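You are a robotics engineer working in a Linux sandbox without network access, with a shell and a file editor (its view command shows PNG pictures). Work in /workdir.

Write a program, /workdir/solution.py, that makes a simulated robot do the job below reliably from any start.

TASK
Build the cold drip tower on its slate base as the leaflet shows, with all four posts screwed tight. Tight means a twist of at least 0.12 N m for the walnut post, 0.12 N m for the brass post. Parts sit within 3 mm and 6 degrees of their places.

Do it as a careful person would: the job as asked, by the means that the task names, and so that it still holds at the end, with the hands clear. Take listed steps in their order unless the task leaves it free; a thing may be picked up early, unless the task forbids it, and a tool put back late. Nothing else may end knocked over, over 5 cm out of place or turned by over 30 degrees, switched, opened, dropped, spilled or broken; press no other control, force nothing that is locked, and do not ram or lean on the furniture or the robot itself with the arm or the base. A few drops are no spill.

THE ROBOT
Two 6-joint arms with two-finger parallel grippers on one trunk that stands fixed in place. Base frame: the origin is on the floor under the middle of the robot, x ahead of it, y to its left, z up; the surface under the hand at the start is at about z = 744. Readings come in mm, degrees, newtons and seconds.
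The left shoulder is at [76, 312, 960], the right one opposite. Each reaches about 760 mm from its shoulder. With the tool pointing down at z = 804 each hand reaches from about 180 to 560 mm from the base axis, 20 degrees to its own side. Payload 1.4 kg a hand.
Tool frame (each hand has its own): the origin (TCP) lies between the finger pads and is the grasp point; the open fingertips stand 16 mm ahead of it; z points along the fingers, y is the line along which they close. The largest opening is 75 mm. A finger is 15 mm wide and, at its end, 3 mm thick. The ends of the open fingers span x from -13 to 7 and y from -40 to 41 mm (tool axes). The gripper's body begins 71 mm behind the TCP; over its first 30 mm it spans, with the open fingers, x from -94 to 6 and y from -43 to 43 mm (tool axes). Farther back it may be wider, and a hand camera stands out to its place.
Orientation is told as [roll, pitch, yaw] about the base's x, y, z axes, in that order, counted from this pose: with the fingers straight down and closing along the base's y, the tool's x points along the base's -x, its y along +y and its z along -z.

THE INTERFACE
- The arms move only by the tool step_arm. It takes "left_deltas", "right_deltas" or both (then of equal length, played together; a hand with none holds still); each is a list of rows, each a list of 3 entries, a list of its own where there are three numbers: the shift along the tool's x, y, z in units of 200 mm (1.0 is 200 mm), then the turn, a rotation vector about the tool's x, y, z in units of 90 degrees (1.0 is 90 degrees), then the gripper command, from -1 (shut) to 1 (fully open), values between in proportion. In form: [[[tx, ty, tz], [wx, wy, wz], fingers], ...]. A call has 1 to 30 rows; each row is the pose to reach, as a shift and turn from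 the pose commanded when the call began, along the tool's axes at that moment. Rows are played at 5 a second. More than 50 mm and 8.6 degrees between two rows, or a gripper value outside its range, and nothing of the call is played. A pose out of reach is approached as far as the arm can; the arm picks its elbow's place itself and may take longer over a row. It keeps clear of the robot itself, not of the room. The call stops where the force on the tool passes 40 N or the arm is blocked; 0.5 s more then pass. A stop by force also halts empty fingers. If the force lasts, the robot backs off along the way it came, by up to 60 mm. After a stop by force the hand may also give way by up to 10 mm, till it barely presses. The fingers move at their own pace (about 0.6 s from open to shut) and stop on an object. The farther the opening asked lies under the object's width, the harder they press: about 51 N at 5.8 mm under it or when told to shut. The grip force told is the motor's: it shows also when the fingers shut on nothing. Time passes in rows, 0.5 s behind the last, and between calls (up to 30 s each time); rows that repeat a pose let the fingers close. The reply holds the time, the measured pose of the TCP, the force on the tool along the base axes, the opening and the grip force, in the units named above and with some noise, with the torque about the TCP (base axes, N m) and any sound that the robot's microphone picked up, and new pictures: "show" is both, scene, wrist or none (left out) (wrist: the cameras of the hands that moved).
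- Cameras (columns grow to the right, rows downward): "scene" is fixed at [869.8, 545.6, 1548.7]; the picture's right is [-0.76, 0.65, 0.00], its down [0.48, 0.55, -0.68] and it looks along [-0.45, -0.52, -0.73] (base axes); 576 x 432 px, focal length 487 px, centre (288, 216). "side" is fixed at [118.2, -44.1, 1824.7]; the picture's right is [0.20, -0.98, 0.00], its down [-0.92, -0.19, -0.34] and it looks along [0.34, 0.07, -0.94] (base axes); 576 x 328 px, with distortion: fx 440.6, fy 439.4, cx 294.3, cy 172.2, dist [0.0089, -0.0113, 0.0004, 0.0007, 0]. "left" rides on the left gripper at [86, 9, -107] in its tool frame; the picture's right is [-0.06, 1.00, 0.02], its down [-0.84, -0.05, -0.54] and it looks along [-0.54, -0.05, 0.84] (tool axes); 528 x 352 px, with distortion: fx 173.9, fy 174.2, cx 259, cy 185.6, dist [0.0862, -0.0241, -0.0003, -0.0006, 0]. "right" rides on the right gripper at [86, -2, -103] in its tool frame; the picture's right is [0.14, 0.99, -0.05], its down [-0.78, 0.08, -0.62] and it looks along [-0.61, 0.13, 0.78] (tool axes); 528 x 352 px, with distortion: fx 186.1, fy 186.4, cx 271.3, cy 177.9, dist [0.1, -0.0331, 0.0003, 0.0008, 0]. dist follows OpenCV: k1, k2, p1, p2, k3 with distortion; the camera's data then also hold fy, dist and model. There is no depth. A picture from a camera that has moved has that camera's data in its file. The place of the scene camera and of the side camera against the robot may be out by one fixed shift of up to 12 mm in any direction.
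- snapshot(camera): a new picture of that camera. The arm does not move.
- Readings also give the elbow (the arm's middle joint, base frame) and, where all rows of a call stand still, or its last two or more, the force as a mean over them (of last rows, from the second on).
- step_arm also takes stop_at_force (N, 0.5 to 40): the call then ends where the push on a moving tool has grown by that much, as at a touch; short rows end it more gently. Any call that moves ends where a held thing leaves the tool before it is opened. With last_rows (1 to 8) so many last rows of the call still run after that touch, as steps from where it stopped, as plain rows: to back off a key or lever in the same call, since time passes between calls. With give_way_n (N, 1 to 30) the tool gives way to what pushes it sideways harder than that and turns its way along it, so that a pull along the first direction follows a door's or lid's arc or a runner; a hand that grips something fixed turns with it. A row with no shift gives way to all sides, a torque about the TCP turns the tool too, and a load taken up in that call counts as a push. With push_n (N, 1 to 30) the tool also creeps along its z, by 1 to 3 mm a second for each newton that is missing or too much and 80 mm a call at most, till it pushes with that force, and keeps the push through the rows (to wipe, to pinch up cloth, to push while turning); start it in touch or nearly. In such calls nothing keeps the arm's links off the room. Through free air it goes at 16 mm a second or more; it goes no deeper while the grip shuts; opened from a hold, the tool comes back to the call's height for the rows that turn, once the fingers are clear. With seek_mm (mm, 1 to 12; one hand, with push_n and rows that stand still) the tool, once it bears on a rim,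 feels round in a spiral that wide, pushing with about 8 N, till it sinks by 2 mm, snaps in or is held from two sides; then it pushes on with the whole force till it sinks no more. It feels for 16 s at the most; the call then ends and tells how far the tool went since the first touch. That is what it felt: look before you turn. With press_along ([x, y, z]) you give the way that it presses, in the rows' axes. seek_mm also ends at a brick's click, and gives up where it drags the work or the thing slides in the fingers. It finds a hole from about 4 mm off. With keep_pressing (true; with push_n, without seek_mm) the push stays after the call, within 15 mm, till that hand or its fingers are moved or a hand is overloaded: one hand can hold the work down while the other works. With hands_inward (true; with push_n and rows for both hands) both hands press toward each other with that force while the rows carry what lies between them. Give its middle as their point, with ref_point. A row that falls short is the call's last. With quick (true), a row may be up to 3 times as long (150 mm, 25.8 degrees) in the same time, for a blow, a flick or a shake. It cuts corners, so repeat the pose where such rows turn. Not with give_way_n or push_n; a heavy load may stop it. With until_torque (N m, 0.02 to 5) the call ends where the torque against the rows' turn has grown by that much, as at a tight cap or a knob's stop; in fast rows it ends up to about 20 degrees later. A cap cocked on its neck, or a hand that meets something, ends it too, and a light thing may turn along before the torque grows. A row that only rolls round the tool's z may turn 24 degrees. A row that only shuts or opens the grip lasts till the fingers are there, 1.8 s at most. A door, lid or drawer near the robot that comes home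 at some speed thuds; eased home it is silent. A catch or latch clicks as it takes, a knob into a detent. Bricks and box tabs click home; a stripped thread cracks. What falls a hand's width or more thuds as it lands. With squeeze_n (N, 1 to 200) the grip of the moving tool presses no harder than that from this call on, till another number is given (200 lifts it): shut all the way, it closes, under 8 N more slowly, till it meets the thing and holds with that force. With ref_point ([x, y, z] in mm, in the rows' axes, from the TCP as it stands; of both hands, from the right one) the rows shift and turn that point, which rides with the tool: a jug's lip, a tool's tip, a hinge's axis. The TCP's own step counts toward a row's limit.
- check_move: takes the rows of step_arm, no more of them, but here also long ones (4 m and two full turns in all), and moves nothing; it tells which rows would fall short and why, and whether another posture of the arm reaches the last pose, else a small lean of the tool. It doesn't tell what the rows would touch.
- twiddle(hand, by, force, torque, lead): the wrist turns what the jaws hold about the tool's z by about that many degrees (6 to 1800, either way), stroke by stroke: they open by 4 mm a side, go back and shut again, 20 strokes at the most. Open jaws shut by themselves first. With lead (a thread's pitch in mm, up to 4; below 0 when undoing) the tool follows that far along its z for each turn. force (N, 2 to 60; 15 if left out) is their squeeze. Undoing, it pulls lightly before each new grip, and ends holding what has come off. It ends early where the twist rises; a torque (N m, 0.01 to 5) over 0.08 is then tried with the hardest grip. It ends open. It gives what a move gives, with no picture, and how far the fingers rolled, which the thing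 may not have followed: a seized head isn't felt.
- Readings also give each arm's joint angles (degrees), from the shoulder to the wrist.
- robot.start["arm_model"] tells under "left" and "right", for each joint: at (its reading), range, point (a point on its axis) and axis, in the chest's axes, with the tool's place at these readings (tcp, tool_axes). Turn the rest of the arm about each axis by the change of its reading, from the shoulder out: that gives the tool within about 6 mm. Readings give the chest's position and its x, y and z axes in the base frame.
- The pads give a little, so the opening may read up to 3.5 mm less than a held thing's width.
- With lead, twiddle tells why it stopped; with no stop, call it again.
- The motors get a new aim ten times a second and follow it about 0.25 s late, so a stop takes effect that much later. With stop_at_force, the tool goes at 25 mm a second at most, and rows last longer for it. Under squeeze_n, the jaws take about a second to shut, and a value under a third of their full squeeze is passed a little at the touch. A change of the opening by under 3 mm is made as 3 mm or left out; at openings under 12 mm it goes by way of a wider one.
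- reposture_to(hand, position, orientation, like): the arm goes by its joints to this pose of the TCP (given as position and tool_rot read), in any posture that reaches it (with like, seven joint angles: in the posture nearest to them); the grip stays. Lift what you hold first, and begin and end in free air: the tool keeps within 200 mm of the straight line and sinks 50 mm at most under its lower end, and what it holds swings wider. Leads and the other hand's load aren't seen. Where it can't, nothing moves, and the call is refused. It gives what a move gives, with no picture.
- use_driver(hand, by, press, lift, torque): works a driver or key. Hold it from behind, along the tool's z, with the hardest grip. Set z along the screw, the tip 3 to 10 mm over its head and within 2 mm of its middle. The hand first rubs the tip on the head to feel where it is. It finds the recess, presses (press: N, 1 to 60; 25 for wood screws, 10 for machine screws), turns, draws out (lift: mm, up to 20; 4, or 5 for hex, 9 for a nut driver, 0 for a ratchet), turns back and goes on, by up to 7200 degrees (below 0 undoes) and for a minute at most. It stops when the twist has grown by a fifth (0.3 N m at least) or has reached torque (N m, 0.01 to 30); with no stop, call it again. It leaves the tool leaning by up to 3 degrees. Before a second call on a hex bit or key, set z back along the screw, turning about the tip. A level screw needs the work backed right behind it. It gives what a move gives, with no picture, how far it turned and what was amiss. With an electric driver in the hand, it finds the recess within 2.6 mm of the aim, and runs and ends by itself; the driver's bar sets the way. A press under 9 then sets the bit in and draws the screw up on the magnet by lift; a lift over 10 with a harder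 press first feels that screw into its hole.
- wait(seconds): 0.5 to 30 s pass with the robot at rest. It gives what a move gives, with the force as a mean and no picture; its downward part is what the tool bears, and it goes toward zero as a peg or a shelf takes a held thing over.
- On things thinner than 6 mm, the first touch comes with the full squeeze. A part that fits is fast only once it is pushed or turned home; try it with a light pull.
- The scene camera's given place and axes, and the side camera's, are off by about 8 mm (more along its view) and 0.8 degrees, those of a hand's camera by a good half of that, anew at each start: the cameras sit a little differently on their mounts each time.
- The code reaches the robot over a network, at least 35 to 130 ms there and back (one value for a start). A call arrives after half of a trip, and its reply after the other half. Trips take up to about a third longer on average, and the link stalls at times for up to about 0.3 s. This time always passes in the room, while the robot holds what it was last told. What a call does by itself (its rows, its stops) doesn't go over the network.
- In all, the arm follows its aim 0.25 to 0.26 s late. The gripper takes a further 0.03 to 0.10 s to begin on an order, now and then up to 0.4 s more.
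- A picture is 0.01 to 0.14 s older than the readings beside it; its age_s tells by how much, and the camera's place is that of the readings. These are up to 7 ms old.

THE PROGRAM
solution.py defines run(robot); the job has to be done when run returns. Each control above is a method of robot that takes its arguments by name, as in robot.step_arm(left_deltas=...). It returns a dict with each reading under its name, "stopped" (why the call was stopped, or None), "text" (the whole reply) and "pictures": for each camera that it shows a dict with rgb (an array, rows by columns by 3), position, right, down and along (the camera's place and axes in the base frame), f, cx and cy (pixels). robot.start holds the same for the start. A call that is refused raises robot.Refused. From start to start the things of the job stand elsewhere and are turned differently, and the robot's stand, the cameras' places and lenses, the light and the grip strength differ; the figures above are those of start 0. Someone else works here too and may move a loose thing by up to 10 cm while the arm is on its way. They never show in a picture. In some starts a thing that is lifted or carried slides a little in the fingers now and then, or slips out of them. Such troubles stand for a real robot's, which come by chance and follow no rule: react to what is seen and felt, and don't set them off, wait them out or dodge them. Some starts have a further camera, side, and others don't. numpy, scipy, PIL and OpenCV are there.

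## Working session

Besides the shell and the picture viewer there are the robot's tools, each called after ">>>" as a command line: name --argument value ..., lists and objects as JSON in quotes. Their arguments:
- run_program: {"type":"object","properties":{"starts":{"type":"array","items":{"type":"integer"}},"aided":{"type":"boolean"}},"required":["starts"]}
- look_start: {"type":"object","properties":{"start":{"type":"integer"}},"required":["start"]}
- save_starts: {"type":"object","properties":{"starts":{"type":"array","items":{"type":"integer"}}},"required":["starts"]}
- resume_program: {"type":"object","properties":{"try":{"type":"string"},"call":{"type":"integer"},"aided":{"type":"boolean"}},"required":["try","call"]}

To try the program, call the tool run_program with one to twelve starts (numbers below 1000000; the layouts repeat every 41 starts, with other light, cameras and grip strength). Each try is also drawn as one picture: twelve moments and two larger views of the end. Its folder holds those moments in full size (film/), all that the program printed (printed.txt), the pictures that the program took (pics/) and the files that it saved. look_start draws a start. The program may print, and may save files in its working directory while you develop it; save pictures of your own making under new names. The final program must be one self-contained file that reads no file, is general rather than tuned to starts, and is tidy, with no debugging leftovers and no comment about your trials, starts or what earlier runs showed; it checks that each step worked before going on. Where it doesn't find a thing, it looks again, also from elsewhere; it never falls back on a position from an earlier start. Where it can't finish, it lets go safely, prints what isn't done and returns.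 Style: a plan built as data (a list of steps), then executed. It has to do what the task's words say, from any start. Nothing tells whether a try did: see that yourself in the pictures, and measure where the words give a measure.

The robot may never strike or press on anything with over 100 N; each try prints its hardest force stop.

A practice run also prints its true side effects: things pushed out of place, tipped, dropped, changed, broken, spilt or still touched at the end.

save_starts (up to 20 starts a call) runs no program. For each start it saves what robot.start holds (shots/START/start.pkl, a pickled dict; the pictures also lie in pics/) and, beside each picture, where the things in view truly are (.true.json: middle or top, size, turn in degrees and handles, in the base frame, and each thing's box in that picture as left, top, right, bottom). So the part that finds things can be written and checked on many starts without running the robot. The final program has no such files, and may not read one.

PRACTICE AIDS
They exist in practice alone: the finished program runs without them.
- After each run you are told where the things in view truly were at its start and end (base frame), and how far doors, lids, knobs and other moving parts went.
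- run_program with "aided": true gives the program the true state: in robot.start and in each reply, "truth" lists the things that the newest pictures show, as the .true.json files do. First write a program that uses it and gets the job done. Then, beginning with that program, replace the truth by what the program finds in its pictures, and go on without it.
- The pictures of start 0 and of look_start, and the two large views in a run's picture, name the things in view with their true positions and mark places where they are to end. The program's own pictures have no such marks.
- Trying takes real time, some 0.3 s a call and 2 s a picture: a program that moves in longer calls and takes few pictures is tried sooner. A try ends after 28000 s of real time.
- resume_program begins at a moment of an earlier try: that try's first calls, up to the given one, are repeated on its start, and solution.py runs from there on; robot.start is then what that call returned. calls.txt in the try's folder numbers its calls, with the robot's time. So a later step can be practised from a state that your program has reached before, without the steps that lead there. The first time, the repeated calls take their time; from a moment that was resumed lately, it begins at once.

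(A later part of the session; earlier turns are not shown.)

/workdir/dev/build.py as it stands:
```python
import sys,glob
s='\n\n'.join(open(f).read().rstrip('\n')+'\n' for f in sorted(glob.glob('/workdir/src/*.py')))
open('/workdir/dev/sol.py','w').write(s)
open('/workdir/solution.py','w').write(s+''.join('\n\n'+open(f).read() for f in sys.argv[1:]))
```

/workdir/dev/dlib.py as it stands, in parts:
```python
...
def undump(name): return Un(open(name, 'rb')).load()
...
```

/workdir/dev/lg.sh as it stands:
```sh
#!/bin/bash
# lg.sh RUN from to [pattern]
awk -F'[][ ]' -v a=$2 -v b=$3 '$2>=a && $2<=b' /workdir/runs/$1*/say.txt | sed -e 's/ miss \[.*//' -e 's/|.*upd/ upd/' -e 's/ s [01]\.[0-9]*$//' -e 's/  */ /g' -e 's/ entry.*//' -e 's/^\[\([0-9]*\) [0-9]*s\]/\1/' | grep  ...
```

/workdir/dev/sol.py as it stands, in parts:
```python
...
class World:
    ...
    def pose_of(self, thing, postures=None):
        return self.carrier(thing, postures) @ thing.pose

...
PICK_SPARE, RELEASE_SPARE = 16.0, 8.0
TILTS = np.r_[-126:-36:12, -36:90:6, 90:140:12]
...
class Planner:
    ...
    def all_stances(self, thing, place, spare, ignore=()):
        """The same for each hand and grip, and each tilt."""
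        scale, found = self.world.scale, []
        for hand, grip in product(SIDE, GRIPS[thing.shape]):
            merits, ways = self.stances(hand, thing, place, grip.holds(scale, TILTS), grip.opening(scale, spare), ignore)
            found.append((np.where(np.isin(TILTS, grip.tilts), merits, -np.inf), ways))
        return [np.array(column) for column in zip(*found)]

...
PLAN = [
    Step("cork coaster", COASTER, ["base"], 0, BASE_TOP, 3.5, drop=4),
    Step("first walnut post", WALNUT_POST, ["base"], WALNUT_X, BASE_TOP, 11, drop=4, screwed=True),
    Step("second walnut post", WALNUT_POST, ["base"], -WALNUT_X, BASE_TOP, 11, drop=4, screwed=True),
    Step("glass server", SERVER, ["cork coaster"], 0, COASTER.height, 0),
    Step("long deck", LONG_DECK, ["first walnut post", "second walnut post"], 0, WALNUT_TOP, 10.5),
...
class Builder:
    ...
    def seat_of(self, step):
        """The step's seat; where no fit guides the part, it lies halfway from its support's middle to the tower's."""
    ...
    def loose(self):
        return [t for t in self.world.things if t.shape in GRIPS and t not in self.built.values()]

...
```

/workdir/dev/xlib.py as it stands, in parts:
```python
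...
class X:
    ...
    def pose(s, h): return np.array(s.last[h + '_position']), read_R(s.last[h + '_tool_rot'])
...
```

```bash
cd /workdir; cat src/f_planning.py src/g_plan.py
```

```text
# ---------------------------------------------------------------- planning

TRAVEL_GAP = 18.0
BODY_GAP = 6.0
ARM_GAP = 24.0
LIFT = 45.0
BACK = 56.0
APPROACH = 16.0
STROKE_STEP = 8
CRAMPED = 35.0
PICK_SPARE, RELEASE_SPARE = 16.0, 8.0
TILTS = np.r_[-126:-36:12, -36:90:6, 90:140:12]


@dataclass(frozen=True)
class Grip:
    """Where the pads hold a part, its width there, the pads' point along the tool, the squeeze and the usable tilts."""
    height: float
    width: float
    bite: float = 10.0
    squeeze: float = 30.0
    ahead: float = 0.0
    aside: float = 0.0
    cost: float = 0.0
    tilts: range = range(-180, 180)

    def opening(self, scale, spare):
        return min(FULL_OPENING, self.width * scale + spare)

    def holds(self, scale, tilts):
        """The tool's pose in the part's frame, for each tilt."""
        return tool_pose(np.array([self.ahead, self.aside, self.height]) * scale, 0, tilts) @ shift(-EZ * self.bite)


DECK_GRIPS = ([Grip(9.5, 58, squeeze=50, ahead=x, cost=abs(x) / 2) for x in (0, -22, 22)]
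              + [Grip(8.5, 10.5, squeeze=50, aside=y, cost=8, tilts=range(0, 50)) for y in (-24, 24)])
GRIPS = {
    COASTER: [Grip(8.5, 57, squeeze=20)],
    WALNUT_POST: [Grip(84, 19.8, 4), Grip(70, 19.8, 11, cost=10)],
    SERVER: [Grip(56, 55, 4, 25)],
    LONG_DECK: DECK_GRIPS,
    BRASS_POST: [Grip(87, 18, 4, 50), Grip(70, 18, 11, 50, cost=10)],
    RING: ([Grip(15.5, 47.8, squeeze=20)]
           + [Grip(15.5, 10, squeeze=20, ahead=-1.5, aside=y, cost=3, tilts=range(-12, 50)) for y in (-19, 19)]),
    AMBER_GLASS: [Grip(54, 54, 4, 25), Grip(60, 54, 8, 25, cost=3)],
    FILTER: [Grip(38, 13.6, squeeze=50), Grip(35.5, 13.6, 13, 50, cost=10)],
    SPREADER: [Grip(12.5, 55.8, squeeze=20)],
    SHORT_DECK: DECK_GRIPS,
    BLUE_GLASS: [Grip(60, 54, 4, 25)],
    NOZZLE: [Grip(74.5, 14.8), Grip(72, 14.8, 13, cost=10)],
    COVER: [Grip(22, 14, tilts=range(-42, 91))],
    FINIAL: [Grip(16, 18.3), Grip(14, 18.3, 13, cost=10)],
}


@dataclass
class Grasp:
    """One hand's way to take a part: the tool's way out in the part's frame, and the seat that it leads to."""
    thing: Thing
    hand: str
    grip: Grip
    way: np.ndarray
    seat: Seat
    merit: float


def way_out(tools, shape, pose, seat):
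    """The poses by which each tool lifts a part: away from the robot's body, or leaning back out of a deep seat."""
    if not seat:
        outward = np.maximum(-tools[..., :1, 2:3], 0) * (not shape.slender)
        return shift((EZ + outward * EX) * np.linspace(0, LIFT, 3)[:, None]) @ tools[..., None, :, :]
    way = raised(tools[..., None, :, :], np.linspace(0, seat.entry + APPROACH - seat.drop, 3))
    if seat.clear > seat.entry:
        foot = shift(pose[:3, 3])
        leaning = foot @ turn(tools[..., None, :3, 1], np.array([-8, -16, -28])) @ inverse(foot) @ tools[..., None, :, :]
        rises = np.linspace(seat.entry, seat.clear, 4)[1:] + APPROACH - seat.drop
        way = np.concatenate([way, raised(leaning, rises)], axis=-3)
    return way


class Planner:
    """Finds grasps, viewpoints and ways that keep the arms clear of everything."""

    def __init__(self, world, arms):
        self.world, self.arms = world, arms
        self.random = np.random.default_rng(1)
        self.whim = 0.0

    def tool_balls(self, hand, opening=None, cargo=()):
        """Spheres over the hand and what it carries, given as (shape, pose in the tool) or as held now."""
        world = self.world
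        if opening is None:
            opening = self.arms.postures[hand].opening
            cargo = [(t.shape, t.pose) for t in world.things if t.holder == hand]
        return np.concatenate([hand_balls(opening, world.mounts[hand])]
                              + [moved_balls(pose, shape.balls() * world.scale) for shape, pose in cargo])

    def balls_at(self, hand, joints, tool_balls=None):
        tool_balls = self.tool_balls(hand) if tool_balls is None else tool_balls
        return arm_balls(link_frames(self.world.stands[hand], joints), tool_balls)

    def gaps(self, balls, ignore=(), other_arm=None, berth=ARM_GAP, grazing=False):
        """The least distance to any obstacle for each set of spheres; grazing fingers may touch the table."""
        world = self.world
        centres, radii = balls[..., :3].reshape(-1, 3), balls[..., 3].ravel()
        floor = centres[:, 2] - world.table
        gaps = world.clutter.query(centres, distance_upper_bound=100)[0] - 12
        for thing in world.things:
            if not thing.holder and thing not in ignore:
                pose, shape = world.pose_of(thing), thing.shape
                reach = world.scale * (shape.radius + shape.height * np.sin(lean(pose) * RAD)) + 2 * TRAVEL_GAP
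                near = np.flatnonzero(np.abs(centres[:, 1] - pose[1, 3]) < reach + radii)
                near = near[np.abs(centres[near, 0] - pose[0, 3]) < reach + radii[near]]
                distance = shape.distance(placed(inverse(pose), centres[near]) / world.scale) * world.scale
                nearest = floor if shape is BOARD else gaps
                nearest[near] = np.minimum(nearest[near], distance)
        if other_arm is not None:
            for group in (other_arm[other_arm[:, 3] < 15], other_arm[other_arm[:, 3] >= 15]):
                distance, index = cKDTree(group[:, :3]).query(centres, 3, distance_upper_bound=150)
                gaps = np.minimum(gaps, (distance - np.r_[group[:, 3], 0][index]).min(axis=1) - berth)
        floor = np.where(grazing & (floor > radii * 1.5 - 3), np.inf, floor)
        return (np.minimum(gaps, floor) - radii).reshape(balls.shape[:-1]).min(axis=-1)

    def clearance(self, hand, joints, tool_balls, **options):
        """The same for the arm at true joint angles; the robot's body counts both truly and as the joints read."""
        gaps = self.gaps(self.balls_at(hand, joints, tool_balls), **options)
        for angles in (joints, joints - self.arms.offsets(hand)):
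            balls = arm_balls(link_frames(STANDS[hand], angles), tool_balls[:HAND_BALL_COUNT])[..., 3:, :]
            to_body, near = np.full(balls.shape[:-1], np.inf), balls[..., 0] < 250
            to_body[near] = depth_outside(ROBOT_SOLIDS, balls[near, :3]).min(axis=-1) - balls[near, 3]
            gaps = np.minimum(gaps, to_body.min(axis=-1) - BODY_GAP + self.whim)
        return gaps

    def route(self, hand, goal):
        """Corners of a free way from where the arm is to these true joint angles, or None."""
        stand, start, tool_balls = self.world.stands[hand], self.arms.joints(hand), self.tool_balls(hand)
        other = self.balls_at(OTHER[hand], self.arms.joints(OTHER[hand]))

        def gaps(joints):
            return self.clearance(hand, joints, tool_balls, other_arm=other)

        ends = np.array([start, goal])
        places, end_gaps = forward(stand, ends)[:, :3, 3], gaps(ends)

        def free(a, b, margin):
            way = np.linspace(a, b, int(np.max(np.abs(b - a) / (1.5, 2, 2, 4, 5, 8))) + 3)
            away = norm(forward(stand, way)[:, None, :3, 3] - places)
            needed = np.minimum(margin, np.min(end_gaps - 2 + np.maximum(away - 40, 0) / 8, axis=1))
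            return all(np.all(gaps(way[k::3]) > needed[k::3]) for k in range(3))

        if free(start, goal, TRAVEL_GAP):
            return [goal]
        poses = forward(stand, start + self.random.random((400, 1)).round(1) * (goal - start))
        detours = self.random.normal(size=(400, 6)) * (50, 50, 50, 12, 12, 12) + (-20, 0, 90, 0, -12, 0)
        vias = backward(stand, twisted(poses, detours * self.random.uniform(0.3, 2.5, (400, 1))))
        vias = vias[self.room(hand, vias) > 3]
        vias = vias[np.argsort(norm(vias - start) + norm(vias - goal))]
        vias = vias[gaps(vias) > TRAVEL_GAP + 5]
        vias = vias[::len(vias) // 60 + 1]
        for margin in (TRAVEL_GAP, TRAVEL_GAP / 2):
            firsts, lasts = [], []
            for via in vias:
                first, last = free(start, via, margin), free(via, goal, margin)
                if first and last:
                    return [via, goal]
                firsts, lasts = firsts + [via] * first, lasts + [via] * last
            for first, last in sorted(product(firsts, lasts), key=lambda pair: norm(pair[0] - pair[1]))[:60]:
                if free(first, last, margin):
                    return [first, last, goal]
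        return None

    def room(self, hand, joints):
        """How far the joints are from their ends, both truly and as they read."""
        return np.minimum(joint_room(joints), joint_room(joints - self.arms.offsets(hand)))

    def stances(self, hand, thing, seat, holds, opening, ignore=()):
        """For each hold, the merit and the tool's way out of the best stance at a seat, or where the thing is."""
        world, shape, balls = self.world, thing.shape, self.tool_balls(hand, opening)
        pose = raised(world.goal(seat), seat.drop) if seat else world.pose_of(thing)
        tools = pose @ turn(EZ, np.arange(0, 360, 10 if shape.round else 180)) @ holds[:, None]
        ways = way_out(tools, shape, pose, seat or thing.seat)
        joints = backward(world.stands[hand], np.concatenate([ways, backed(tools[:, :, None], (BACK / 2, BACK))], axis=2))
        room = self.room(hand, joints).min(axis=-1)
        body = moved_balls(holds, balls[2 * len(FINGER_BALLS):]) / world.scale
        apart = np.all(shape.distance(body[..., :3]) > body[..., 3] + 2, axis=1)
        tilts, rolls = heading(-tools[..., 2, [2, 0]]), np.abs(tools[..., 2, 1])
        fit = (room > 2) & (np.abs(tilts) < 96) & (rolls < 0.5) & apart[:, None] & (pose[1, 3] * SIDE[hand] > -260)
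        merits = np.full(room.shape, -np.inf)
        if fit.any():
            gaps = self.clearance(hand, joints[fit], balls, ignore=[thing, *ignore], grazing=True).min(axis=-1)
            wrist = np.abs(joints[fit][:, 0, 4:]).sum(axis=-1)
            merits[fit] = np.where(gaps > 0.5, -40 / np.clip(gaps, 0.5, 15) - 40 / room[fit] - wrist / 80, -np.inf)
        merits += self.whim * self.random.normal(size=merits.shape) - ((tilts - 15) / 31) ** 2 - 20 * rolls ** 2
        return merits.max(axis=1), ways[np.arange(len(holds)), merits.argmax(axis=1)]

    def all_stances(self, thing, place, spare, ignore=()):
        """The same for each hand and grip, and each tilt."""
        scale, found = self.world.scale, []
        for hand, grip in product(SIDE, GRIPS[thing.shape]):
            merits, ways = self.stances(hand, thing, place, grip.holds(scale, TILTS), grip.opening(scale, spare), ignore)
            found.append((np.where(np.isin(TILTS, grip.tilts), merits, -np.inf), ways))
        return [np.array(column) for column in zip(*found)]

    def way_in(self, thing, seat):
        """The tool's poses that bring a held thing down to a seat, or None."""
        opening = self.arms.postures[thing.holder].opening + RELEASE_SPARE / 2
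        merits, ways = self.stances(thing.holder, thing, seat, inverse(thing.pose)[None], opening)
        return ways[0, ::-1] if np.isfinite(merits[0]) else None

    def resting_places(self, thing, leaning=0.0, drop=0.0, berth=-np.inf):
        """Some free seats for a part on the table and, if it is upright, on the boards, the base and in its holder."""
        world, shape = self.world, thing.shape
        seats = [Seat([t], np.eye(4), HOLDER.height * world.scale) for t in world.things
                 if t.shape is HOLDER and shape is NOZZLE and not leaning]
        attitude = (lying_attitude(shape, world.scale) if leaning == 90
                    else raised(turn(EY, leaning), shape.radius * world.scale * np.sin(abs(leaning) * RAD)))
        slabs = [t for t in world.things if t.shape in (BASE, BOARD) and not leaning]
        for support, height in [(world.base, 0)] + [(t, 2 * t.shape.box[2] * world.scale) for t in slabs]:
            spots = at_height(self.random.uniform((230, -520), (560, 520), (1500, 2)), support.pose[2, 3] + height)
            poses = shift(spots) @ turn(EZ, self.random.uniform(-90, 90, len(spots))) @ attitude
            balls = moved_balls(poses, shape.balls() * world.scale)
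            if height:
                extent = np.abs(placed(inverse(support.pose), balls[..., :3])[..., :2])
                free = (extent < support.shape.box[:2] * world.scale - 6).all(axis=(1, 2))
            else:
                free = (on_map(world.bare, balls) > 12).all(axis=1)
            for peg in world.pegs:
                free &= (norm(balls[..., :2] - peg).min(axis=1) > 12) & (norm(spots[:, :2] - peg) > shape.radius)
            for other in world.things:
                if other.shape is not BOARD and not other.holder:
                    free &= norm((spots - world.pose_of(other)[:3, 3])[:, :2]) > other.shape.radius + berth
            poses, balls = poses[free], balls[free]
            balls[..., 2] += 12
            poses = poses[self.gaps(balls, [thing]) > 9][:24]
            poses = poses[np.argsort(np.abs(poses[:, 1, 3]) * self.random.random(len(poses)))[:12 if leaning else 5]]
            seats += [Seat([support], inverse(support.pose) @ pose, drop=drop, leeway=6 + self.whim) for pose in poses]
        return seats

    def grasp(self, thing, seat, spare_seats=None):
        """The best way to take a part to a seat; with spare seats, also to a place from where that is easier."""
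        pose, kinds = self.world.pose_of(thing), list(product(SIDE, GRIPS[thing.shape]))
        costs = np.array([[grip.cost] for _, grip in kinds])
        picks, ways = self.all_stances(thing, None, PICK_SPARE)
        places, _ = self.all_stances(thing, seat, RELEASE_SPARE)
        merits, target = picks + places - costs, seat
        if spare_seats is not None and merits.max() < picks.max() + places.max() - 20:
            rests = spare_seats + self.resting_places(thing) + (self.resting_places(thing, 90) if is_lying(pose) else [])
            for rest in rests:
                there, _ = self.all_stances(thing, rest, PICK_SPARE)
                detour = picks + there - costs + np.max(there + places - costs) - 8 - rest.entry / 4
                if detour.max() > merits.max():
                    merits, target = detour, rest
        best = np.unravel_index(merits.argmax(), merits.shape)
        return Grasp(thing, *kinds[best[0]], inverse(pose) @ ways[best], target, merits[best])

    def clearing(self, thing, neighbours):
        """If a part stands too cramped, a grasp that sets the most hindering of its neighbours aside."""
        def ease(*gone):
            return self.all_stances(thing, None, PICK_SPARE, gone)[0].max()

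        cramped, pose = ease(), self.world.pose_of(thing)
        if cramped < ease(*neighbours) - CRAMPED:
            nearest = sorted(neighbours, key=lambda t: norm((self.world.pose_of(t) - pose)[:2, 3]) - t.shape.height)[:4]
            for other, berth in product(sorted(nearest, key=ease, reverse=True), (110, 60)):
                grasps = [self.grasp(other, rest) for rest in self.resting_places(other, berth=berth)]
                if any(grasp.merit > max(cramped, -2 * CRAMPED) for grasp in grasps):
                    return max(grasps, key=lambda grasp: grasp.merit)
        return None

    def sweep(self, post, opening):
        """The hand and its poses about the post's foot, in clockwise order, of the best stroke for screwing."""
        tilts, best = np.arange(-12, 67, 6), (-np.inf,)
        holds = turn(EZ, np.arange(200, -201, -STROKE_STEP)) @ GRIPS[post.shape][0].holds(self.world.scale, tilts)[:, None]
        tools = backed((shift(self.world.pose_of(post)[:3, 3]) @ holds)[:, :, None], (0, BACK))
        for hand in SIDE:
            joints = backward(self.world.stands[hand], tools)
            gaps = self.clearance(hand, joints, self.tool_balls(hand, opening), ignore=[post])
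            fit = (self.room(hand, joints) > (5, 2)).all(axis=-1) & (gaps > 7).all(axis=-1)
            for k, row in enumerate(fit):
                ends = np.flatnonzero(np.diff(np.r_[0, row, 0])).reshape(-1, 2)
                for first, last in ends[ends[:, 1] - ends[:, 0] > 5]:
                    best = max(best, (np.log(last - first) - abs(tilts[k]) / 40, hand, k, first, last))
        if len(best) == 1:
            raise Failed(f"no hand can turn the {post.shape.name}")
        _, hand, k, first, last = best
        return hand, holds[k, first:last]

    def widest_opening(self, thing):
        """How far the hand that holds a thing may open where it is."""
        hand = thing.holder
        openings = np.minimum(self.arms.postures[hand].opening + np.array([PICK_SPARE, 12, RELEASE_SPARE]), FULL_OPENING)
        gaps = [self.clearance(hand, self.arms.joints(hand), self.tool_balls(hand, opening), ignore=[thing], grazing=True)
                for opening in openings]
        return openings[np.argmax(np.array(gaps) > min(3, gaps[-1] - 1))]

    def viewpoint(self, hand, target, other_arm, eyes, steepness, lowest):
        """True joint angles from which the hand's camera sees the target, and not as the given eyes do."""
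        world, view, count = self.world, self.arms.views[hand], 12000
        azimuth, elevation, distance, pan, dip = self.random.uniform(
            (0, -5, 135, -45, -5), (360, 85, 380, 45, 50), (count, 5)).T
        ways = (turn(EZ, azimuth) @ turn(EY, elevation))[:, :3, 0]
        tools = tool_pose(target - ways * distance[:, None], azimuth + pan, 90 - elevation - dip)
        tools = tools @ shift(-world.mounts[hand][:3, 3])
        joints = backward(world.stands[hand], tools)
        surroundings = target + np.r_[28 * np.eye(3), -28 * np.eye(3), list(product((-60, 60), (-60, 60), (-40, -130)))]
        surroundings[6:, 2] = np.maximum(surroundings[6:, 2], world.table)
        seen = view.sees(placed(view.pose @ inverse(tools @ world.mounts[hand]), surroundings))[1]
        merits = -distance / 50 - np.abs(elevation - steepness) / 20 - norm(joints - self.arms.joints(hand)) / 150
        merits += seen.sum(axis=1) / 3 - norm(joints[:, 3:]) / 70
        merits += 6 * np.min([norm(np.cross(ways, unit(target - eye))) for eye in eyes], axis=0, initial=1)
        fit = (self.room(hand, joints) > 3) & seen[:, :6].all(axis=1) & (tools[:, 2, 3] > world.table + max(lowest, 75))
        fit &= target[2] - ways[:, 2] * distance > world.table + 1.2 * lowest
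        order = np.argsort(-merits)
        without_cargo = other_arm[other_arm[:, 3] >= FINGER_BALLS[:, 3].min()]
        for first in range(0, fit.sum(), 300):
            best = order[fit[order]][first:first + 300]
            sights = target - ways[best, None] * np.linspace(36, distance[best], 40, axis=1)[..., None]
            sights = at_height(sights, 0)
            good = self.gaps(sights[:, :4], other_arm=without_cargo, berth=5) > 1
            good &= self.gaps(sights[:, 4:], other_arm=without_cargo, berth=2) > 4
            good &= depth_outside(ROBOT_SOLIDS, sights[..., :3]).min(axis=(1, 2)) > 16
            good &= self.clearance(hand, joints[best], self.tool_balls(hand), other_arm=other_arm) > TRAVEL_GAP + 6
            if good.any():
                openness = np.minimum(self.gaps(sights[good, 16:]), 15)
                return joints[best[good][np.argmax(merits[best[good]] + openness / 8)]]
        return None
# -------------------------------------------------------------------- plan

@dataclass(frozen=True)
class Step:
    """Put a part on earlier ones, at x and z in their frames; the other figures are those of a Seat."""
    name: str
    shape: Shape
    on: list
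    x: float
    z: float
    entry: float
    clear: float = 0.0
    drop: float = 0.0
    snug: bool = False
    beyond: float = 0.0
    screwed: bool = False


PLAN = [
    Step("cork coaster", COASTER, ["base"], 0, BASE_TOP, 3.5, drop=4),
    Step("first walnut post", WALNUT_POST, ["base"], WALNUT_X, BASE_TOP, 11, drop=4, screwed=True),
    Step("second walnut post", WALNUT_POST, ["base"], -WALNUT_X, BASE_TOP, 11, drop=4, screwed=True),
    Step("glass server", SERVER, ["cork coaster"], 0, COASTER.height, 0),
    Step("long deck", LONG_DECK, ["first walnut post", "second walnut post"], 0, WALNUT_TOP, 10.5),
    Step("first brass post", BRASS_POST, ["long deck"], BRASS_X, DECK_TOP, 11, drop=4, screwed=True),
    Step("second brass post", BRASS_POST, ["long deck"], -BRASS_X, DECK_TOP, 11, drop=4, screwed=True),
    Step("lower seat ring", RING, ["long deck"], 0, DECK_TOP - 7.8, 7.8, drop=5),
    Step("amber glass", AMBER_GLASS, ["lower seat ring"], 0, RING.height - 14, 14),
    Step("white filter", FILTER, ["amber glass"], 0, GLASS_FLOOR, AMBER_GLASS.height - GLASS_FLOOR, snug=True),
    Step("drip spreader", SPREADER, ["amber glass"], 0, AMBER_GLASS.height - 5.6, 5.6, drop=3),
    Step("short deck", SHORT_DECK, ["first brass post", "second brass post"], 0, BRASS_TOP, 23),
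    Step("upper seat ring", RING, ["short deck"], 0, DECK_TOP - 7.8, 7.8, drop=5),
    Step("blue glass", BLUE_GLASS, ["upper seat ring"], 0, RING.height - 14, 14, beyond=1),
    Step("drip nozzle", NOZZLE, ["blue glass"], 0, GLASS_FLOOR - 26, 26, BLUE_GLASS.height - GLASS_FLOOR + 26, drop=17),
    Step("walnut cover", COVER, ["blue glass"], 0, BLUE_GLASS.height - 6, 6),
    Step("first finial", FINIAL, ["first brass post"], 0, BRASS_TOP + DECK_TOP, 11, drop=3),
    Step("second finial", FINIAL, ["second brass post"], 0, BRASS_TOP + DECK_TOP, 11, drop=3),
]
```

```bash
cd /workdir; bash dev/lg.sh 029_start341 1575 1708 | cut -c1-200 | head -150
```

```text
1575 obs rl blue_glass=0.69 seat_ring=0.57 upd [-0. -0. 0.1 0. 0.1 -0. ]
1575 MISFIT blue_glass held [0.1 0.1 0.4] askew 0.2
1579 follow r 10 [-0.9 1.5 1.2 -0. 0. 0.1] tz -0.05
1581 obs rl blue_glass=0.70 upd [-0.2 0.6 -0. -0. 0.1 -0. ]
1581 MISFIT blue_glass free [-0. 0.7 0.1] askew 0.1
1581 DONE blue glass 146 s
1581 STEP drip nozzle
1581 plan drip_nozzle [ 196. -404. 757.] lean 1 right tilt 0 grip 0 merit -29.4 RELAY
1583 travel l 1 [ 261. 458. 1000.] [ 1.1 -2.1 0.5 0.3 -0.3 -0.6]
1585 travel r 2 [ 269. -449. 855.] [ 2.6 1.1 0.4 0. -0.4 0.1]
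1586 obs r drip_nozzle=0.72 upd [-0.4 -2.4 0.6 -0.5 -0.3 -0.4]
1586 plan drip_nozzle [ 196. -406. 758.] lean 0 right tilt 0 grip 0 merit -31.3 RELAY
1590 travel r 2 [ 197. -409. 897.] [ 1.5 -1.8 0.8 0. -0.2 -0.3]
1591 obs r drip_nozzle=0.30 upd [ 0.6 0.5 -0.1 0. -0. 0. ]
1591 FAILED the drip nozzle is not seen where it should be in carry_out>bring>take>expect
1593 travel r 1 [ 260. -458. 1000.] [-0.3 1.7 -0.1 -0.1 -0. 0.1]
1597 travel r 1 [ 263. -433. 925.] [ 0.9 -1.4 2.1 -0.1 -0.4 -0.3]
1600 travel r 1 [ 219. -455. 919.] [ 0.8 0.6 -0.2 -0.3 0.1 0.1]
1603 travel r 1 [ 274. -396. 926.] [ 3.2 -1.7 1.3 -0.2 -0.6 1.4]
1608 travel r 2 [ 255. -322. 919.] [ 3.3 -0.9 2.7 0.1 -0.3 -0.1]
1611 travel r 1 [ 261. -459. 1001.] [ 1.4 0.6 1.2 0.1 -0.1 -0.1]
1611 SEEK ['drip nozzle'] [ 196.14 -405.95 795.09] -> [('drip_nozzle', array([ 196., -403., 755.]), 0)]
1611 plan drip_nozzle [ 196. -403. 755.] lean 0 right tilt 0 grip 0 merit -24.2 RELAY
1613 travel r 1 [ 293. -361. 858.] [ 1.8 -2.4 3.4 -0.2 -0.3 -0.1]
1614 obs r drip_nozzle=0.80 upd [ 0.7 -0.8 0.6 0. 0. -0. ]
1614 plan drip_nozzle [ 196. -404. 756.] lean 0 right tilt 6 grip 0 merit -24.2 RELAY
1618 travel r 2 [ 193. -405. 895.] [ 2.9 -1. 1.4 -0.2 -0.4 -0. ]
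1619 obs r drip_nozzle=0.67 upd [-0.4 -0.8 -0.3 0. 0. -0. ]
1621 follow r 6 [ 0.6 -1.6 0.4 -0. 0.1 -0.3] tz 0.06
1623 settle r [ 2.1 -0.8 1.8 -0.3 -0.4 0.1]
1624 obs r drip_nozzle=0.69 upd [-0.1 0. -0. 0. 0. -0. ]
1626 follow r 6 [-0.7 0.9 0.2 0.2 -0. -0.7] tz 0.0
1628 settle r [ 0.5 0.6 -0.3 -0.1 0.1 -0. ]
1630 grip r 0 {'squeeze_n': 30.0} -> 14.2 29.2
1632 follow r 10 [-0.8 1. -0.5 -0.1 -0. 0.2] tz -0.03
1633 obs r drip_nozzle=0.63 upd [-0.6 -0.2 -0.3 0.4 0.2 -0. ]
1635 travel l 1 [358. 215. 866.] [ 0.9 3. 0.3 0.4 -0. 0.2]
1636 obs l slate_base=0.75 upd [ 0.7 0.1 -0. -0. 0. 0. ]
1638 travel r 2 [293. 3. 841.] [-0.4 -1.1 -2.7 -0.2 0.3 -0.3]
1640 obs rl drip_nozzle=0.80 slate_base=0.83 upd [ 2.6 -0.4 -3.6 0.3 0.3 -0.1]
1642 settle r [ 0.6 -1.1 -1.6 -0. 0.2 -0.2]
1644 obs rl drip_nozzle=0.82 slate_base=0.84 upd [-0.3 0.1 0.4 -0.1 -0.4 0. ]
1646 settle r [ 1.4 1. 0.7 -0. -0. 0.2]
1648 obs rl drip_nozzle=0.81 slate_base=0.84 upd [-0.2 0. 0. -0. -0.1 0. ]
1648 MISFIT drip_nozzle held [0.7 1. 8.7] askew 0.1
1650 lower r 4.9 0 [-1.3 -0.4 5.3 -0.1 -0.1 0. ] 14.2
1652 obs rl drip_nozzle=0.84 slate_base=0.83 upd [-0.1 0.1 -0.1 -0. 0.2 0. ]
1652 MISFIT drip_nozzle held [-0.3 -1.1 0.8] askew 0.3
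1656 follow r 10 [ 0.2 -0.5 0.3 0. -0.1 0.3] tz -0.09
1658 obs rl drip_nozzle=0.23 upd [0. 0. 0. 0. 0. 0.]
1658 FAILED the drip nozzle is not seen where it should be in carry_out>bring>put>press_home>expect
1658 plan drip_nozzle [294. 6. 747.] lean 0 right tilt 36 grip 0 merit -4.9 
1660 travel l 1 [ 262. 459. 1000.] [ 2.1 -1.5 0.3 0.1 -0.4 -0.1]
1662 travel r 1 [279. 113. 856.] [ 1.6 -0.9 0.3 0. 0.2 -0.3]
1663 obs r drip_nozzle=0.26 upd [0. 0. 0. 0. 0. 0.]
1665 travel r 1 [341. 53. 844.] [-1.7 -1.6 -4.1 -0.9 0.6 0. ]
1666 obs r drip_nozzle=0.21 upd [0. 0. 0. 0. 0. 0.]
1668 travel r 2 [ 260. -462. 1000.] [-0.4 -1.8 0. -1. 0.5 0.6]
1672 travel l 1 [366. 38. 855.] [-0.4 0.4 2.1 -0.4 0. 0.1]
1673 obs l drip_nozzle=0.21 upd [0. 0. 0. 0. 0. 0.]
1675 travel l 1 [261. 461. 999.] [ 1.2 1.4 -0.6 0.5 -0.1 -0.3]
1677 travel l 2 [272. -11. 917.] [ 0.7 -0.6 0.2 -0.3 -0. 0.1]
1680 travel l 1 [290. 66. 920.] [-0.5 -0.6 1.1 0.1 -0.1 -0.1]
1683 travel l 1 [228. -34. 925.] [-0.3 1. 1.4 -0.5 -0.2 0.1]
1686 travel l 1 [378. 70. 923.] [ 0.7 -2.3 -0.9 0.2 -0.1 0. ]
1689 travel l 1 [ 261. 460. 1001.] [ 0.9 0.3 1.1 0.2 -0.2 0. ]
1691 travel r 2 [317. 33. 927.] [-1.6 2.2 -0.7 -0.1 0. 0. ]
1694 travel r 1 [268. -8. 931.] [ 2.3 1.4 1.8 0.3 -0.1 -0.3]
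1697 travel r 1 [260. 60. 929.] [ 0.8 0.5 -1. 0. 0. -0.3]
1700 travel r 1 [257. -68. 934.] [ 0.6 2.1 0.8 -0. -0.1 0. ]
1703 travel r 2 [ 259. -461. 999.] [-1.2 -0.8 -1.1 -0.8 0.7 0.3]
1703 SEEK ['drip nozzle'] [294.44 6.31 784.18] -> [('drip_nozzle', array([289., 0., 760.]), 93)]
1703 plan drip_nozzle [289. 0. 760.] lean 93 left tilt -126 grip 0 merit -inf 
1705 travel l 1 [355. 17. 850.] [ 1.5 -0.3 2.7 0.1 -0.4 0.1]
1706 obs l drip_nozzle=0.68 upd [ 0.6 -0.2 -0.5 -0.2 -0. -0.6]
1706 plan drip_nozzle [290. -0. 759.] lean 93 left tilt -126 grip 0 merit -inf 
1706 FAILED no hand can take the drip nozzle to its place in carry_out>bring>take
1706 plan drip_nozzle [290. -0. 759.] lean 93 left tilt -126 grip 0 merit -inf 
1708 travel l 1 [368. 30. 854.] [ 0.6 0.9 -1.1 0.1 0.2 -0. ]
```

```bash
cd /workdir; grep -n -A8 -E "^NOZZLE|^HOLDER|^FILTER" src/b_shapes.py | cut -c1-200; grep -n -B1 -A6 "slender" src/b_shapes.py | head -60; for f in runs/02[3-9]*/say.txt; do n=$(grep -c -E "plan drip_nozzle.*RELAY" $f); if [ $n -gt 0 ]; then echo $f $n $(grep -E "plan drip_nozzle" $f | sed -E 's/.*plan drip_nozzle //; s/ +/ /g' | uniq | head -8 | tr '\n' '|'); fi; done | cut -c1-600
```

```text
250:FILTER = (Shape("white filter").turned((22.3, 0), (22.6, 5.9), (2.5, 5.9), (2.5, 30.3), (6.9, 30.3), (6.7, 41), (0, 41))
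251-          .painted("white", [4], 15))
252-SPREADER = (Shape("drip spreader").turned((23.1, 0), (23.5, 5.2), (27.7, 5.2), (27.8, 14.8), (24.7, 14.8))
253-            .dished((27.8, 14.8), (24.7, 14.8), (24, 6.5), (2.5, 2.8), (2.5, 0)).painted("steel", [8], 14))
254:NOZZLE = (Shape("drip nozzle").turned((2.5, 0), (6.2, 9), (6.4, 25.8), (11.6, 25.8), (11.6, 29), (2.3, 29),
255-                                      (2.3, 65.8), (7.4, 65.8), (7.3, 77.5), (0, 77.5))
256-          .painted("red", [72]).painted("brass", [16, 24]))
257-COVER = (Shape("walnut cover").turned((23.4, 0), (24, 5.7), (27.4, 5.7), (27.5, 12.9), (7.8, 12.9), (7.1, 25.8), (0, 25.8))
258-         .painted("walnut", [10], 19).painted("brass", [20]))
259-FINIAL = Shape("brass finial").turned((9.1, 0), (9.3, 16.8)).domed(9.2, 16.8).bored(4).painted("brass", [8, 16])
260:HOLDER = Shape("wooden holder").turned((15.2, 0), (15.3, 26), (7.2, 26), (7.2, 0)).painted("beech", [16], 10)
261-
262-# The three ridges of the finger on +y, from its root to its tip.
263-FINGER_INNER = np.array([(5, 3, -52), (5, 0.5, -11.8), (5, 0, 16)])
264-FINGER_OUTER = np.array([(5.1, 24.2, -52), (5, 7.6, -11.8), (5, 2.7, 16)])
265-FINGER_BACK = np.array([(-54.5, 2.6, -38), (-18.7, 0.2, 1.2), (-5.2, 0.1, 16)])
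266-
267-
268-def finger_edges(opening):
156-    @property
157:    def slender(self):
158-        return self.height > 2.2 * self.radius
159-
160-    def distance(self, points):
161-        x, inner, outer, low, high = self.sleeves.T
162-        r, z = np.hypot(points[..., :1] - x, points[..., 1:2]), points[..., 2:]
163-        gaps = np.stack([np.maximum(inner - r, r - outer), np.maximum(low - z, z - high)], axis=-1)
runs/024_start177/say.txt 2 [ 195. -403. 755.] lean 0 right tilt 0 grip 0 merit -30.1 RELAY|[ 195. -403. 755.] lean 0 right tilt 0 grip 0 merit -30.6 RELAY|[ 338. -239. 755.] lean 1 left tilt 48 grip 0 merit -12.2 |[ 336. -237. 755.] lean 0 left tilt 48 grip 0 merit -12.2 |
runs/024_start193/say.txt 8 [ 311. -406. 754.] lean 0 right tilt 36 grip 0 merit -12.7 |[ 317. -425. 775.] lean 106 right tilt -102 grip 0 merit -37.9 RELAY|[ 318. -426. 775.] lean 106 right tilt -102 grip 0 merit -40.1 RELAY|[ 318. -424. 772.] lean 106 right tilt -90 grip 1 merit -44.1 RELAY|[ 320. -425. 773.] lean 105 right tilt -90 grip 0 merit -36.2 RELAY|[ 320. -424. 772.] lean 105 right tilt -102 grip 0 merit -33.8 RELAY|[ 319. -424. 777.] lean 107 right tilt -66 grip 1 merit -56.4 RELAY|[ 320. -425. 776.] lean 107 right tilt -90 grip 0 merit -30.2 RELAY|
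runs/028_start345/say.txt 13 [ 540. -302. 743.] lean 90 right tilt 114 grip 0 merit -40.4 RELAY|[ 543. -303. 748.] lean 96 right tilt 114 grip 0 merit -44.0 RELAY|[ 614. -285. 741.] lean 83 right tilt -36 grip 0 merit -31.9 RELAY|[ 612. -285. 739.] lean 80 right tilt -42 grip 0 merit -27.0 RELAY|[ 551. -302. 749.] lean 96 right tilt 126 grip 0 merit -34.1 RELAY|[ 550. -301. 752.] lean 98 right tilt 114 grip 0 merit -38.6 RELAY|[ 548. -302. 749.] lean 94 right tilt 126 grip 0 merit -31.6 RELAY|[ 623. -279. 742.] lean 82 right tilt -42 grip 0 merit -17.3 RELAY|
runs/029_start341/say.txt 4 [ 196. -404. 757.] lean 1 right tilt 0 grip 0 merit -29.4 RELAY|[ 196. -406. 758.] lean 0 right tilt 0 grip 0 merit -31.3 RELAY|[ 196. -403. 755.] lean 0 right tilt 0 grip 0 merit -24.2 RELAY|[ 196. -404. 756.] lean 0 right tilt 6 grip 0 merit -24.2 RELAY|[294. 6. 747.] lean 0 right tilt 36 grip 0 merit -4.9 |[289. 0. 760.] lean 93 left tilt -126 grip 0 merit -inf |[290. -0. 759.] lean 93 left tilt -126 grip 0 merit -inf |[290. -0. 760.] lean 94 left tilt -126 grip 0 merit -inf |
runs/029_start386/say.txt 2 [ 537. -308. 748.] lean 93 right tilt 114 grip 0 merit -36.8 RELAY|[ 530. -306. 748.] lean 93 right tilt 114 grip 0 merit -34.6 RELAY|[ 526. -193. 746.] lean 93 right tilt 60 grip 0 merit -17.3 |[ 520. -197. 742.] lean 91 right tilt 60 grip 0 merit -18.8 |[ 536. -191. 752.] lean 94 right tilt 60 grip 0 merit -18.0 |[ 519. -194. 749.] lean 96 right tilt 66 grip 0 merit -18.1 |[ 520. -194. 747.] lean 95 right tilt 66 grip 0 merit -17.8 |[ 521. -194. 748.] lean 95 right tilt 66 grip 0 merit -18.6 |
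```

```bash
cd /workdir; cat src/h_looking.py; ls runs/029_start341 | head -40
```

```text
# ----------------------------------------------------------------- looking

# Places in free air from which the left hand surveys the table: x, y, z, azimuth and tilt.
LOOKOUTS = [(270, 440, 945, 0, 0), (400, 450, 940, -20, 5), (490, 400, 940, -60, 10), (480, 260, 940, 0, 20),
            (520, 330, 940, 60, 15), (370, 250, 940, 40, 0), (260, 250, 940, 0, -5), (260, 60, 940, -10, 0),
            (380, 60, 940, -70, 0), (470, 100, 940, 40, 10), (520, 60, 1000, -30, 45), (450, 150, 1080, -50, 40)]
REST = (260, 460, 1000, 30, 0)
LEAST_SHARE, GONE_SHARE = 0.5, 0.3
NEAR = 140.0


def lookout(hand, x, y, z, azimuth, tilt):
    return tool_pose((x, y * SIDE[hand], z), azimuth * SIDE[hand], tilt)


class Watcher:
    """Brings the hand cameras to where they see something, and keeps the world model true."""

    def __init__(self, world, arms, planner):
        self.world, self.arms, self.planner = world, arms, planner
        self.least_share = LEAST_SHARE
        self.forgotten, self.doubted = [], []

    def route(self, hand, pose):
        return self.planner.route(hand, backward(self.world.stands[hand], pose))

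    def go(self, hand, pose, make_way=True):
        """Travel to a pose; if there is no free way, the other arm makes way first."""
        corners = self.route(hand, pose) or self.route(hand, pose)
        if corners:
            self.arms.travel(hand, corners)
        elif make_way:
            self.go(OTHER[hand], lookout(OTHER[hand], *REST), make_way=False)
            self.go(hand, pose, make_way=False)
        else:
            raise Failed(f"no free way was found for the {hand} arm")

    def park(self, hand):
        rest = lookout(hand, *REST)
        if norm(twist_between(self.arms.tool(hand), rest)) > 45:
            self.go(hand, rest)
        if self.arms.openings[hand] < FULL_OPENING and hand in self.free_hands():
            self.arms.grip(hand, FULL_OPENING)

    def free_hands(self):
        return [hand for hand in SIDE if all(thing.holder != hand for thing in self.world.things)]

    def middle(self, thing):
        return placed(self.world.pose_of(thing, self.arms.postures), EZ * thing.shape.height * self.world.scale / 2)

    def survey(self, shapes):
        views = []
        for hand in sorted(SIDE, key=lambda hand: -self.arms.tool(hand)[2, 3]):
            tool = self.arms.tool(hand)
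            self.arms.glide(hand, raised(tool, max(0, 960 - tool[2, 3])), lookout(hand, *REST), step=30)
        for hand, place in product(SIDE, LOOKOUTS + [REST]):
            with suppress(Failed):
                self.arms.glide(hand, lookout(hand, *place), step=35)
            views.append(self.arms.look(hand))
        survey(self.world, views, shapes)
        self.world.covariance *= 4

    def watch(self, hand, target, eyes, steepness, lowest=0, other_way=()):
        """Bring a camera to see the target, clear of the other hand's way; returns whether that was possible."""
        other = OTHER[hand]
        joints = [self.arms.joints(other)] + [backward(self.world.stands[other], pose) for pose in other_way]
        other_arm = self.planner.balls_at(other, np.array(joints)).reshape(-1, 4)
        for _ in range(3):
            viewpoint = self.planner.viewpoint(hand, target, other_arm, eyes, steepness, lowest)
            corners = viewpoint is not None and self.planner.route(hand, viewpoint)
            if corners:
                self.arms.travel(hand, corners)
                return True
        return False

    def observe(self, hands, wanted):
        """Take pictures and fit the wanted things and their neighbours; returns the shown shares."""
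        things = [t for t in self.world.things if t in wanted
                  or norm((self.middle(t) - self.middle(wanted[0]))[:2]) < NEAR + t.shape.radius]
        return track(self.world, [self.arms.look(hand) for hand in hands], things, wanted, self.least_share)

    def expect(self, hands, wanted):
        """The same, but the wanted things have to be there; returns the least of their shares."""
        shares = self.observe(hands, wanted)
        for thing in wanted:
            if shares.get(thing, 1) < self.least_share - (0.15 if thing.holder or thing.parent else 0):
                raise Missed(thing)
        return min(shares.get(thing, 1) for thing in wanted)

    def examine(self, thing):
        """Look afresh at a thing that has been put on another, from two sides at once."""
        self.world.loosen(thing.slot, (1.5, 1.5, 2, 2, 2, 1))
        hands = []
        for hand in self.free_hands():
            eyes = [(self.arms.tool(side) @ self.world.mounts[side])[:3, 3] for side in SIDE]
            if self.watch(hand, self.middle(thing), eyes, 20):
                hands.append(hand)
        self.expect(hands or self.free_hands(), [thing, thing.parent])

    def gauge(self, thing):
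        """Measure from above, from many sides, where a thing stands on the tower."""
        views = self.look_around(self.middle(thing), (80, 60, 70), 130)
        things = [t for t in self.world.things if t.parent or t is self.world.base]
        if not views or track(self.world, views, things, [thing], self.least_share).get(thing, 0) < self.least_share - 0.15:
            raise Missed(thing)

    def look_around(self, target, steepnesses, lowest):
        views, hands = [], self.free_hands()
        for hand in hands:
            self.park(hand)
        for hand in hands:
            if target[1] * SIDE[hand] > -200 or len(hands) == 1:
                for steepness in steepnesses:
                    if self.watch(hand, target, [view.eye for view in views], steepness, lowest):
                        views.append(self.arms.look(hand))
                self.park(hand)
        return views

    def look_everywhere(self):
        views = []
        for hand in self.free_hands():
            self.park(hand)
        for hand in self.free_hands():
            for place in LOOKOUTS + self.planner.random.uniform(-1, 1, (len(LOOKOUTS), 5)) * (30, 60, 10, 30, 5):
                joints = backward(self.world.stands[hand], lookout(hand, *place))
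                if (self.planner.room(hand, joints) > 3
                        and self.planner.clearance(hand, joints, self.planner.tool_balls(hand)) > 1.5 * TRAVEL_GAP):
                    self.go(hand, lookout(hand, *place))
                    views.append(self.arms.look(hand))
            self.park(hand)
        return views

    def forget(self, thing):
        """Take a thing out of the world; a place that has misled twice is passed over from then on."""
        self.world.things.remove(thing)
        ghost = Thing(thing.shape, self.world.pose_of(thing, self.arms.postures), thing.slot)
        if any(t.shape is ghost.shape and norm((t.pose - ghost.pose)[:3, 3]) < 12 for t in self.forgotten):
            self.world.phantoms.append(ghost)
        self.forgotten.append(ghost)

    def seek(self, shapes, where=None):
        """Look for parts around a place, or all over the table."""
        if where is None:
            views = self.look_everywhere()
        else:
            views = self.look_around(np.r_[where[:2], self.world.table + 30], (75, 45, 60, 45), 170)
        if views and shapes == [BASE]:
            find_base_again(Finder(self.world, views))
        elif views:
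            standing = [t for t in self.world.things if not t.holder]
            Adjustment(self.world, views).fit_edges(standing, standing)
            find_parts(Finder(self.world, views), shapes, where)

    def look_across(self, thing, hand):
        """See a lying thing from its side, which shows at which end its foot is."""
        where, axis, views = self.middle(thing), thing.pose[:3, 2], []
        self.park(OTHER[hand])
        for steepness in (85, 65, 45):
            if self.watch(hand, where, [where + axis], steepness, lowest=100):
                views.append(self.arms.look(hand))
        if views:
            tell_ends(self.world, sorted(views, key=lambda view: abs(unit(view.eye - where) @ axis))[:2], thing)

    def inspect(self, thing, hand, eyes, loose):
        """Whether a part is where it is believed to be; it and its loose neighbours are sought anew if not."""
        where, shares, evidence = self.middle(thing), {}, 0
        least = (LEAST_SHARE + self.least_share) / 2 + (-0.03 if thing.shape.clear or thing.shape.mouth else 0.07)
        for other in loose:
            self.world.loosen(other.slot, (0.7, 0.7, 0.3, 0.1, 0.1, 0.3))
        for looker, steepness in ((hand, 45), (hand, 70), (OTHER[hand], 45), (hand, 45)):
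            self.park(OTHER[looker])
            if self.watch(looker, where, eyes, steepness, lowest=100):
                shares = self.observe([looker], [thing])
                eyes = [self.arms.views[looker].eye]
                evidence += max(shares.get(thing, 0) - least, -0.07)
            if not -0.18 < evidence < 0.1:
                break
        there = evidence > 0
        if there and is_lying(thing.pose) and not thing.seat and thing.shape is not NOZZLE:
            self.look_across(thing, looker)
        gone = [t for t in loose
                if (not there if t is thing else shares.get(t, 1) < GONE_SHARE and t not in self.doubted)]
        for other in gone:
            self.forget(other)
        if gone:
            known = list(self.world.things)
            self.seek([other.shape for other in gone], where)
            found = [t.shape for t in self.world.things if t not in known]
            kept = [t for t in gone if t is not thing and t.shape not in found]
            self.world.things += kept
            self.doubted += kept
        return there
c0082.pkl
c0139.pkl
c0320.pkl
c0510.pkl
c0626.pkl
c0682.pkl
c0899.pkl
c1117.pkl
c1168.pkl
c1227.pkl
c1310.pkl
c1367.pkl
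c1424.pkl
c1473.pkl
c1581.pkl
calls.pkl
calls.txt
events.pkl
film
film.png
index.txt
o0085r.jpg
o0090r.jpg
o0095r.jpg
o0106r.jpg
o0109l.jpg
o0113l.jpg
o0113r.jpg
o0117l.jpg
o0117r.jpg
o0121l.jpg
o0121r.jpg
o0125l.jpg
o0125r.jpg
o0129l.jpg
o0129r.jpg
o0133l.jpg
o0133r.jpg
o0139l.jpg
o0139r.jpg
```

```bash
cd /workdir; python3 dev/build.py; cd dev; cat ck.py | head -40; cat > t90.py <<'E'
import sys
from ck import *
np.set_printoptions(linewidth=250,precision=0,suppress=True)
b=undump(sys.argv[1])
step=[s for s in PLAN if s.name not in b.built][0]
print(step.name)
seat=b.seat_of(step)
for t in b.loose():
    if t.shape is step.shape:
        print(t.pose[:3,3])
        picks,_=b.planner.all_stances(t,None,PICK_SPARE)
        places,_=b.planner.all_stances(t,seat,RELEASE_SPARE)
        print(TILTS*1.)
        for p,q in zip(picks,places):
            print('pick',p); print('plac',q)
for t in b.world.things: print(t.shape.name,b.world.pose_of(t)[:3,3])
E
python3 t90.py runs/029_start341/c1581.pkl || python3 t90.py ../runs/029_start341/c1581.pkl
```

```text
import sys,os; os.environ['OMP_NUM_THREADS']=os.environ['OPENBLAS_NUM_THREADS']='1'
sys.path.insert(0,'/workdir/dev')
exec(open('/workdir/dev/sol.py').read()); exec(open('/workdir/dev/dlib.py').read())
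from view import grid
drip nozzle
[ 196. -404.  757.]
[-126. -114. -102.  -90.  -78.  -66.  -54.  -42.  -36.  -30.  -24.  -18.  -12.   -6.    0.    6.   12.   18.   24.   30.   36.   42.   48.   54.   60.   66.   72.   78.   84.   90.  102.  114.  126.  138.]
pick [-inf -inf -inf -inf -inf -inf -inf -inf -inf -inf -inf -inf -inf -inf -inf -inf -inf -inf -inf -inf -inf -inf -inf -inf -inf -inf -inf -inf -inf -inf -inf -inf -inf -inf]
plac [-inf -inf -inf -inf -inf -inf -inf -inf -inf -inf -inf -inf -inf -inf -inf -inf -inf -inf -inf -inf -inf -inf  -7.  -8.  -7. -11. -14. -25. -79. -inf -inf -inf -inf -inf]
pick [-inf -inf -inf -inf -inf -inf -inf -inf -inf -inf -inf -inf -inf -inf -inf -inf -inf -inf -inf -inf -inf -inf -inf -inf -inf -inf -inf -inf -inf -inf -inf -inf -inf -inf]
plac [-inf -inf -inf -inf -inf -inf -inf -inf -inf -inf -inf -inf -inf -inf -inf -inf -inf -inf -inf -inf -inf -inf  -7.  -9. -11. -13. -28. -inf -inf -inf -inf -inf -inf -inf]
pick [-inf -inf -inf -inf -inf -14. -13. -10.  -8.  -8.  -7.  -6.  -5.  -4.  -5.  -4.  -7. -14. -inf -inf -31. -inf -inf -inf -inf -inf -inf -inf -inf -inf -inf -inf -inf -inf]
plac [-inf -inf -inf -inf -inf -inf -inf -inf -inf -inf -inf -inf -inf -inf -inf -inf -inf -inf -inf -10.  -8.  -5.  -7.  -7.  -9. -10. -14. -26. -78. -inf -inf -inf -inf -inf]
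pick [-inf -inf -inf -inf -inf -16. -10. -10.  -9.  -8.  -7.  -5.  -4.  -4.  -5.  -4.  -9. -20. -inf -64. -25. -inf -inf -inf -inf -inf -inf -inf -inf -inf -inf -inf -inf -inf]
plac [-inf -inf -inf -inf -inf -inf -inf -inf -inf -inf -inf -inf -inf -inf -inf -inf -inf -inf -inf -10.  -5.  -8.  -6.  -8. -10. -15. -27. -inf -inf -inf -inf -inf -inf -inf]
slate base [ 410. -114.  746.]
board [ 316. -346.  745.]
board [358. 189. 745.]
long deck [ 411. -113.  859.]
amber glass [ 410. -111.  866.]
brass post [365. -96. 871.]
brass post [ 457. -130.  871.]
walnut post [345. -89. 766.]
walnut post [ 476. -138.  766.]
white filter [ 410. -111.  883.]
drip nozzle [ 196. -404.  757.]
short deck [ 411. -113.  969.]
walnut cover [ 334. -456.  757.]
drip spreader [ 410. -111.  924.]
wooden holder [ 396. -432.  756.]
seat ring [ 411. -114.  973.]
seat ring [ 410. -112.  863.]
cork coaster [ 411. -114.  766.]
brass finial [357. 214. 754.]
glass server [ 411. -114.  775.]
brass finial [492. 315. 744.]
blue glass [ 411. -114.  975.]Traceback (most recent call last):
  File "/workdir/dev/t90.py", line 4, in <module>
    b=undump(sys.argv[1])
  File "<string>", line 25, in undump
FileNotFoundError: [Errno 2] No such file or directory: 'runs/029_start341/c1581.pkl'
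```

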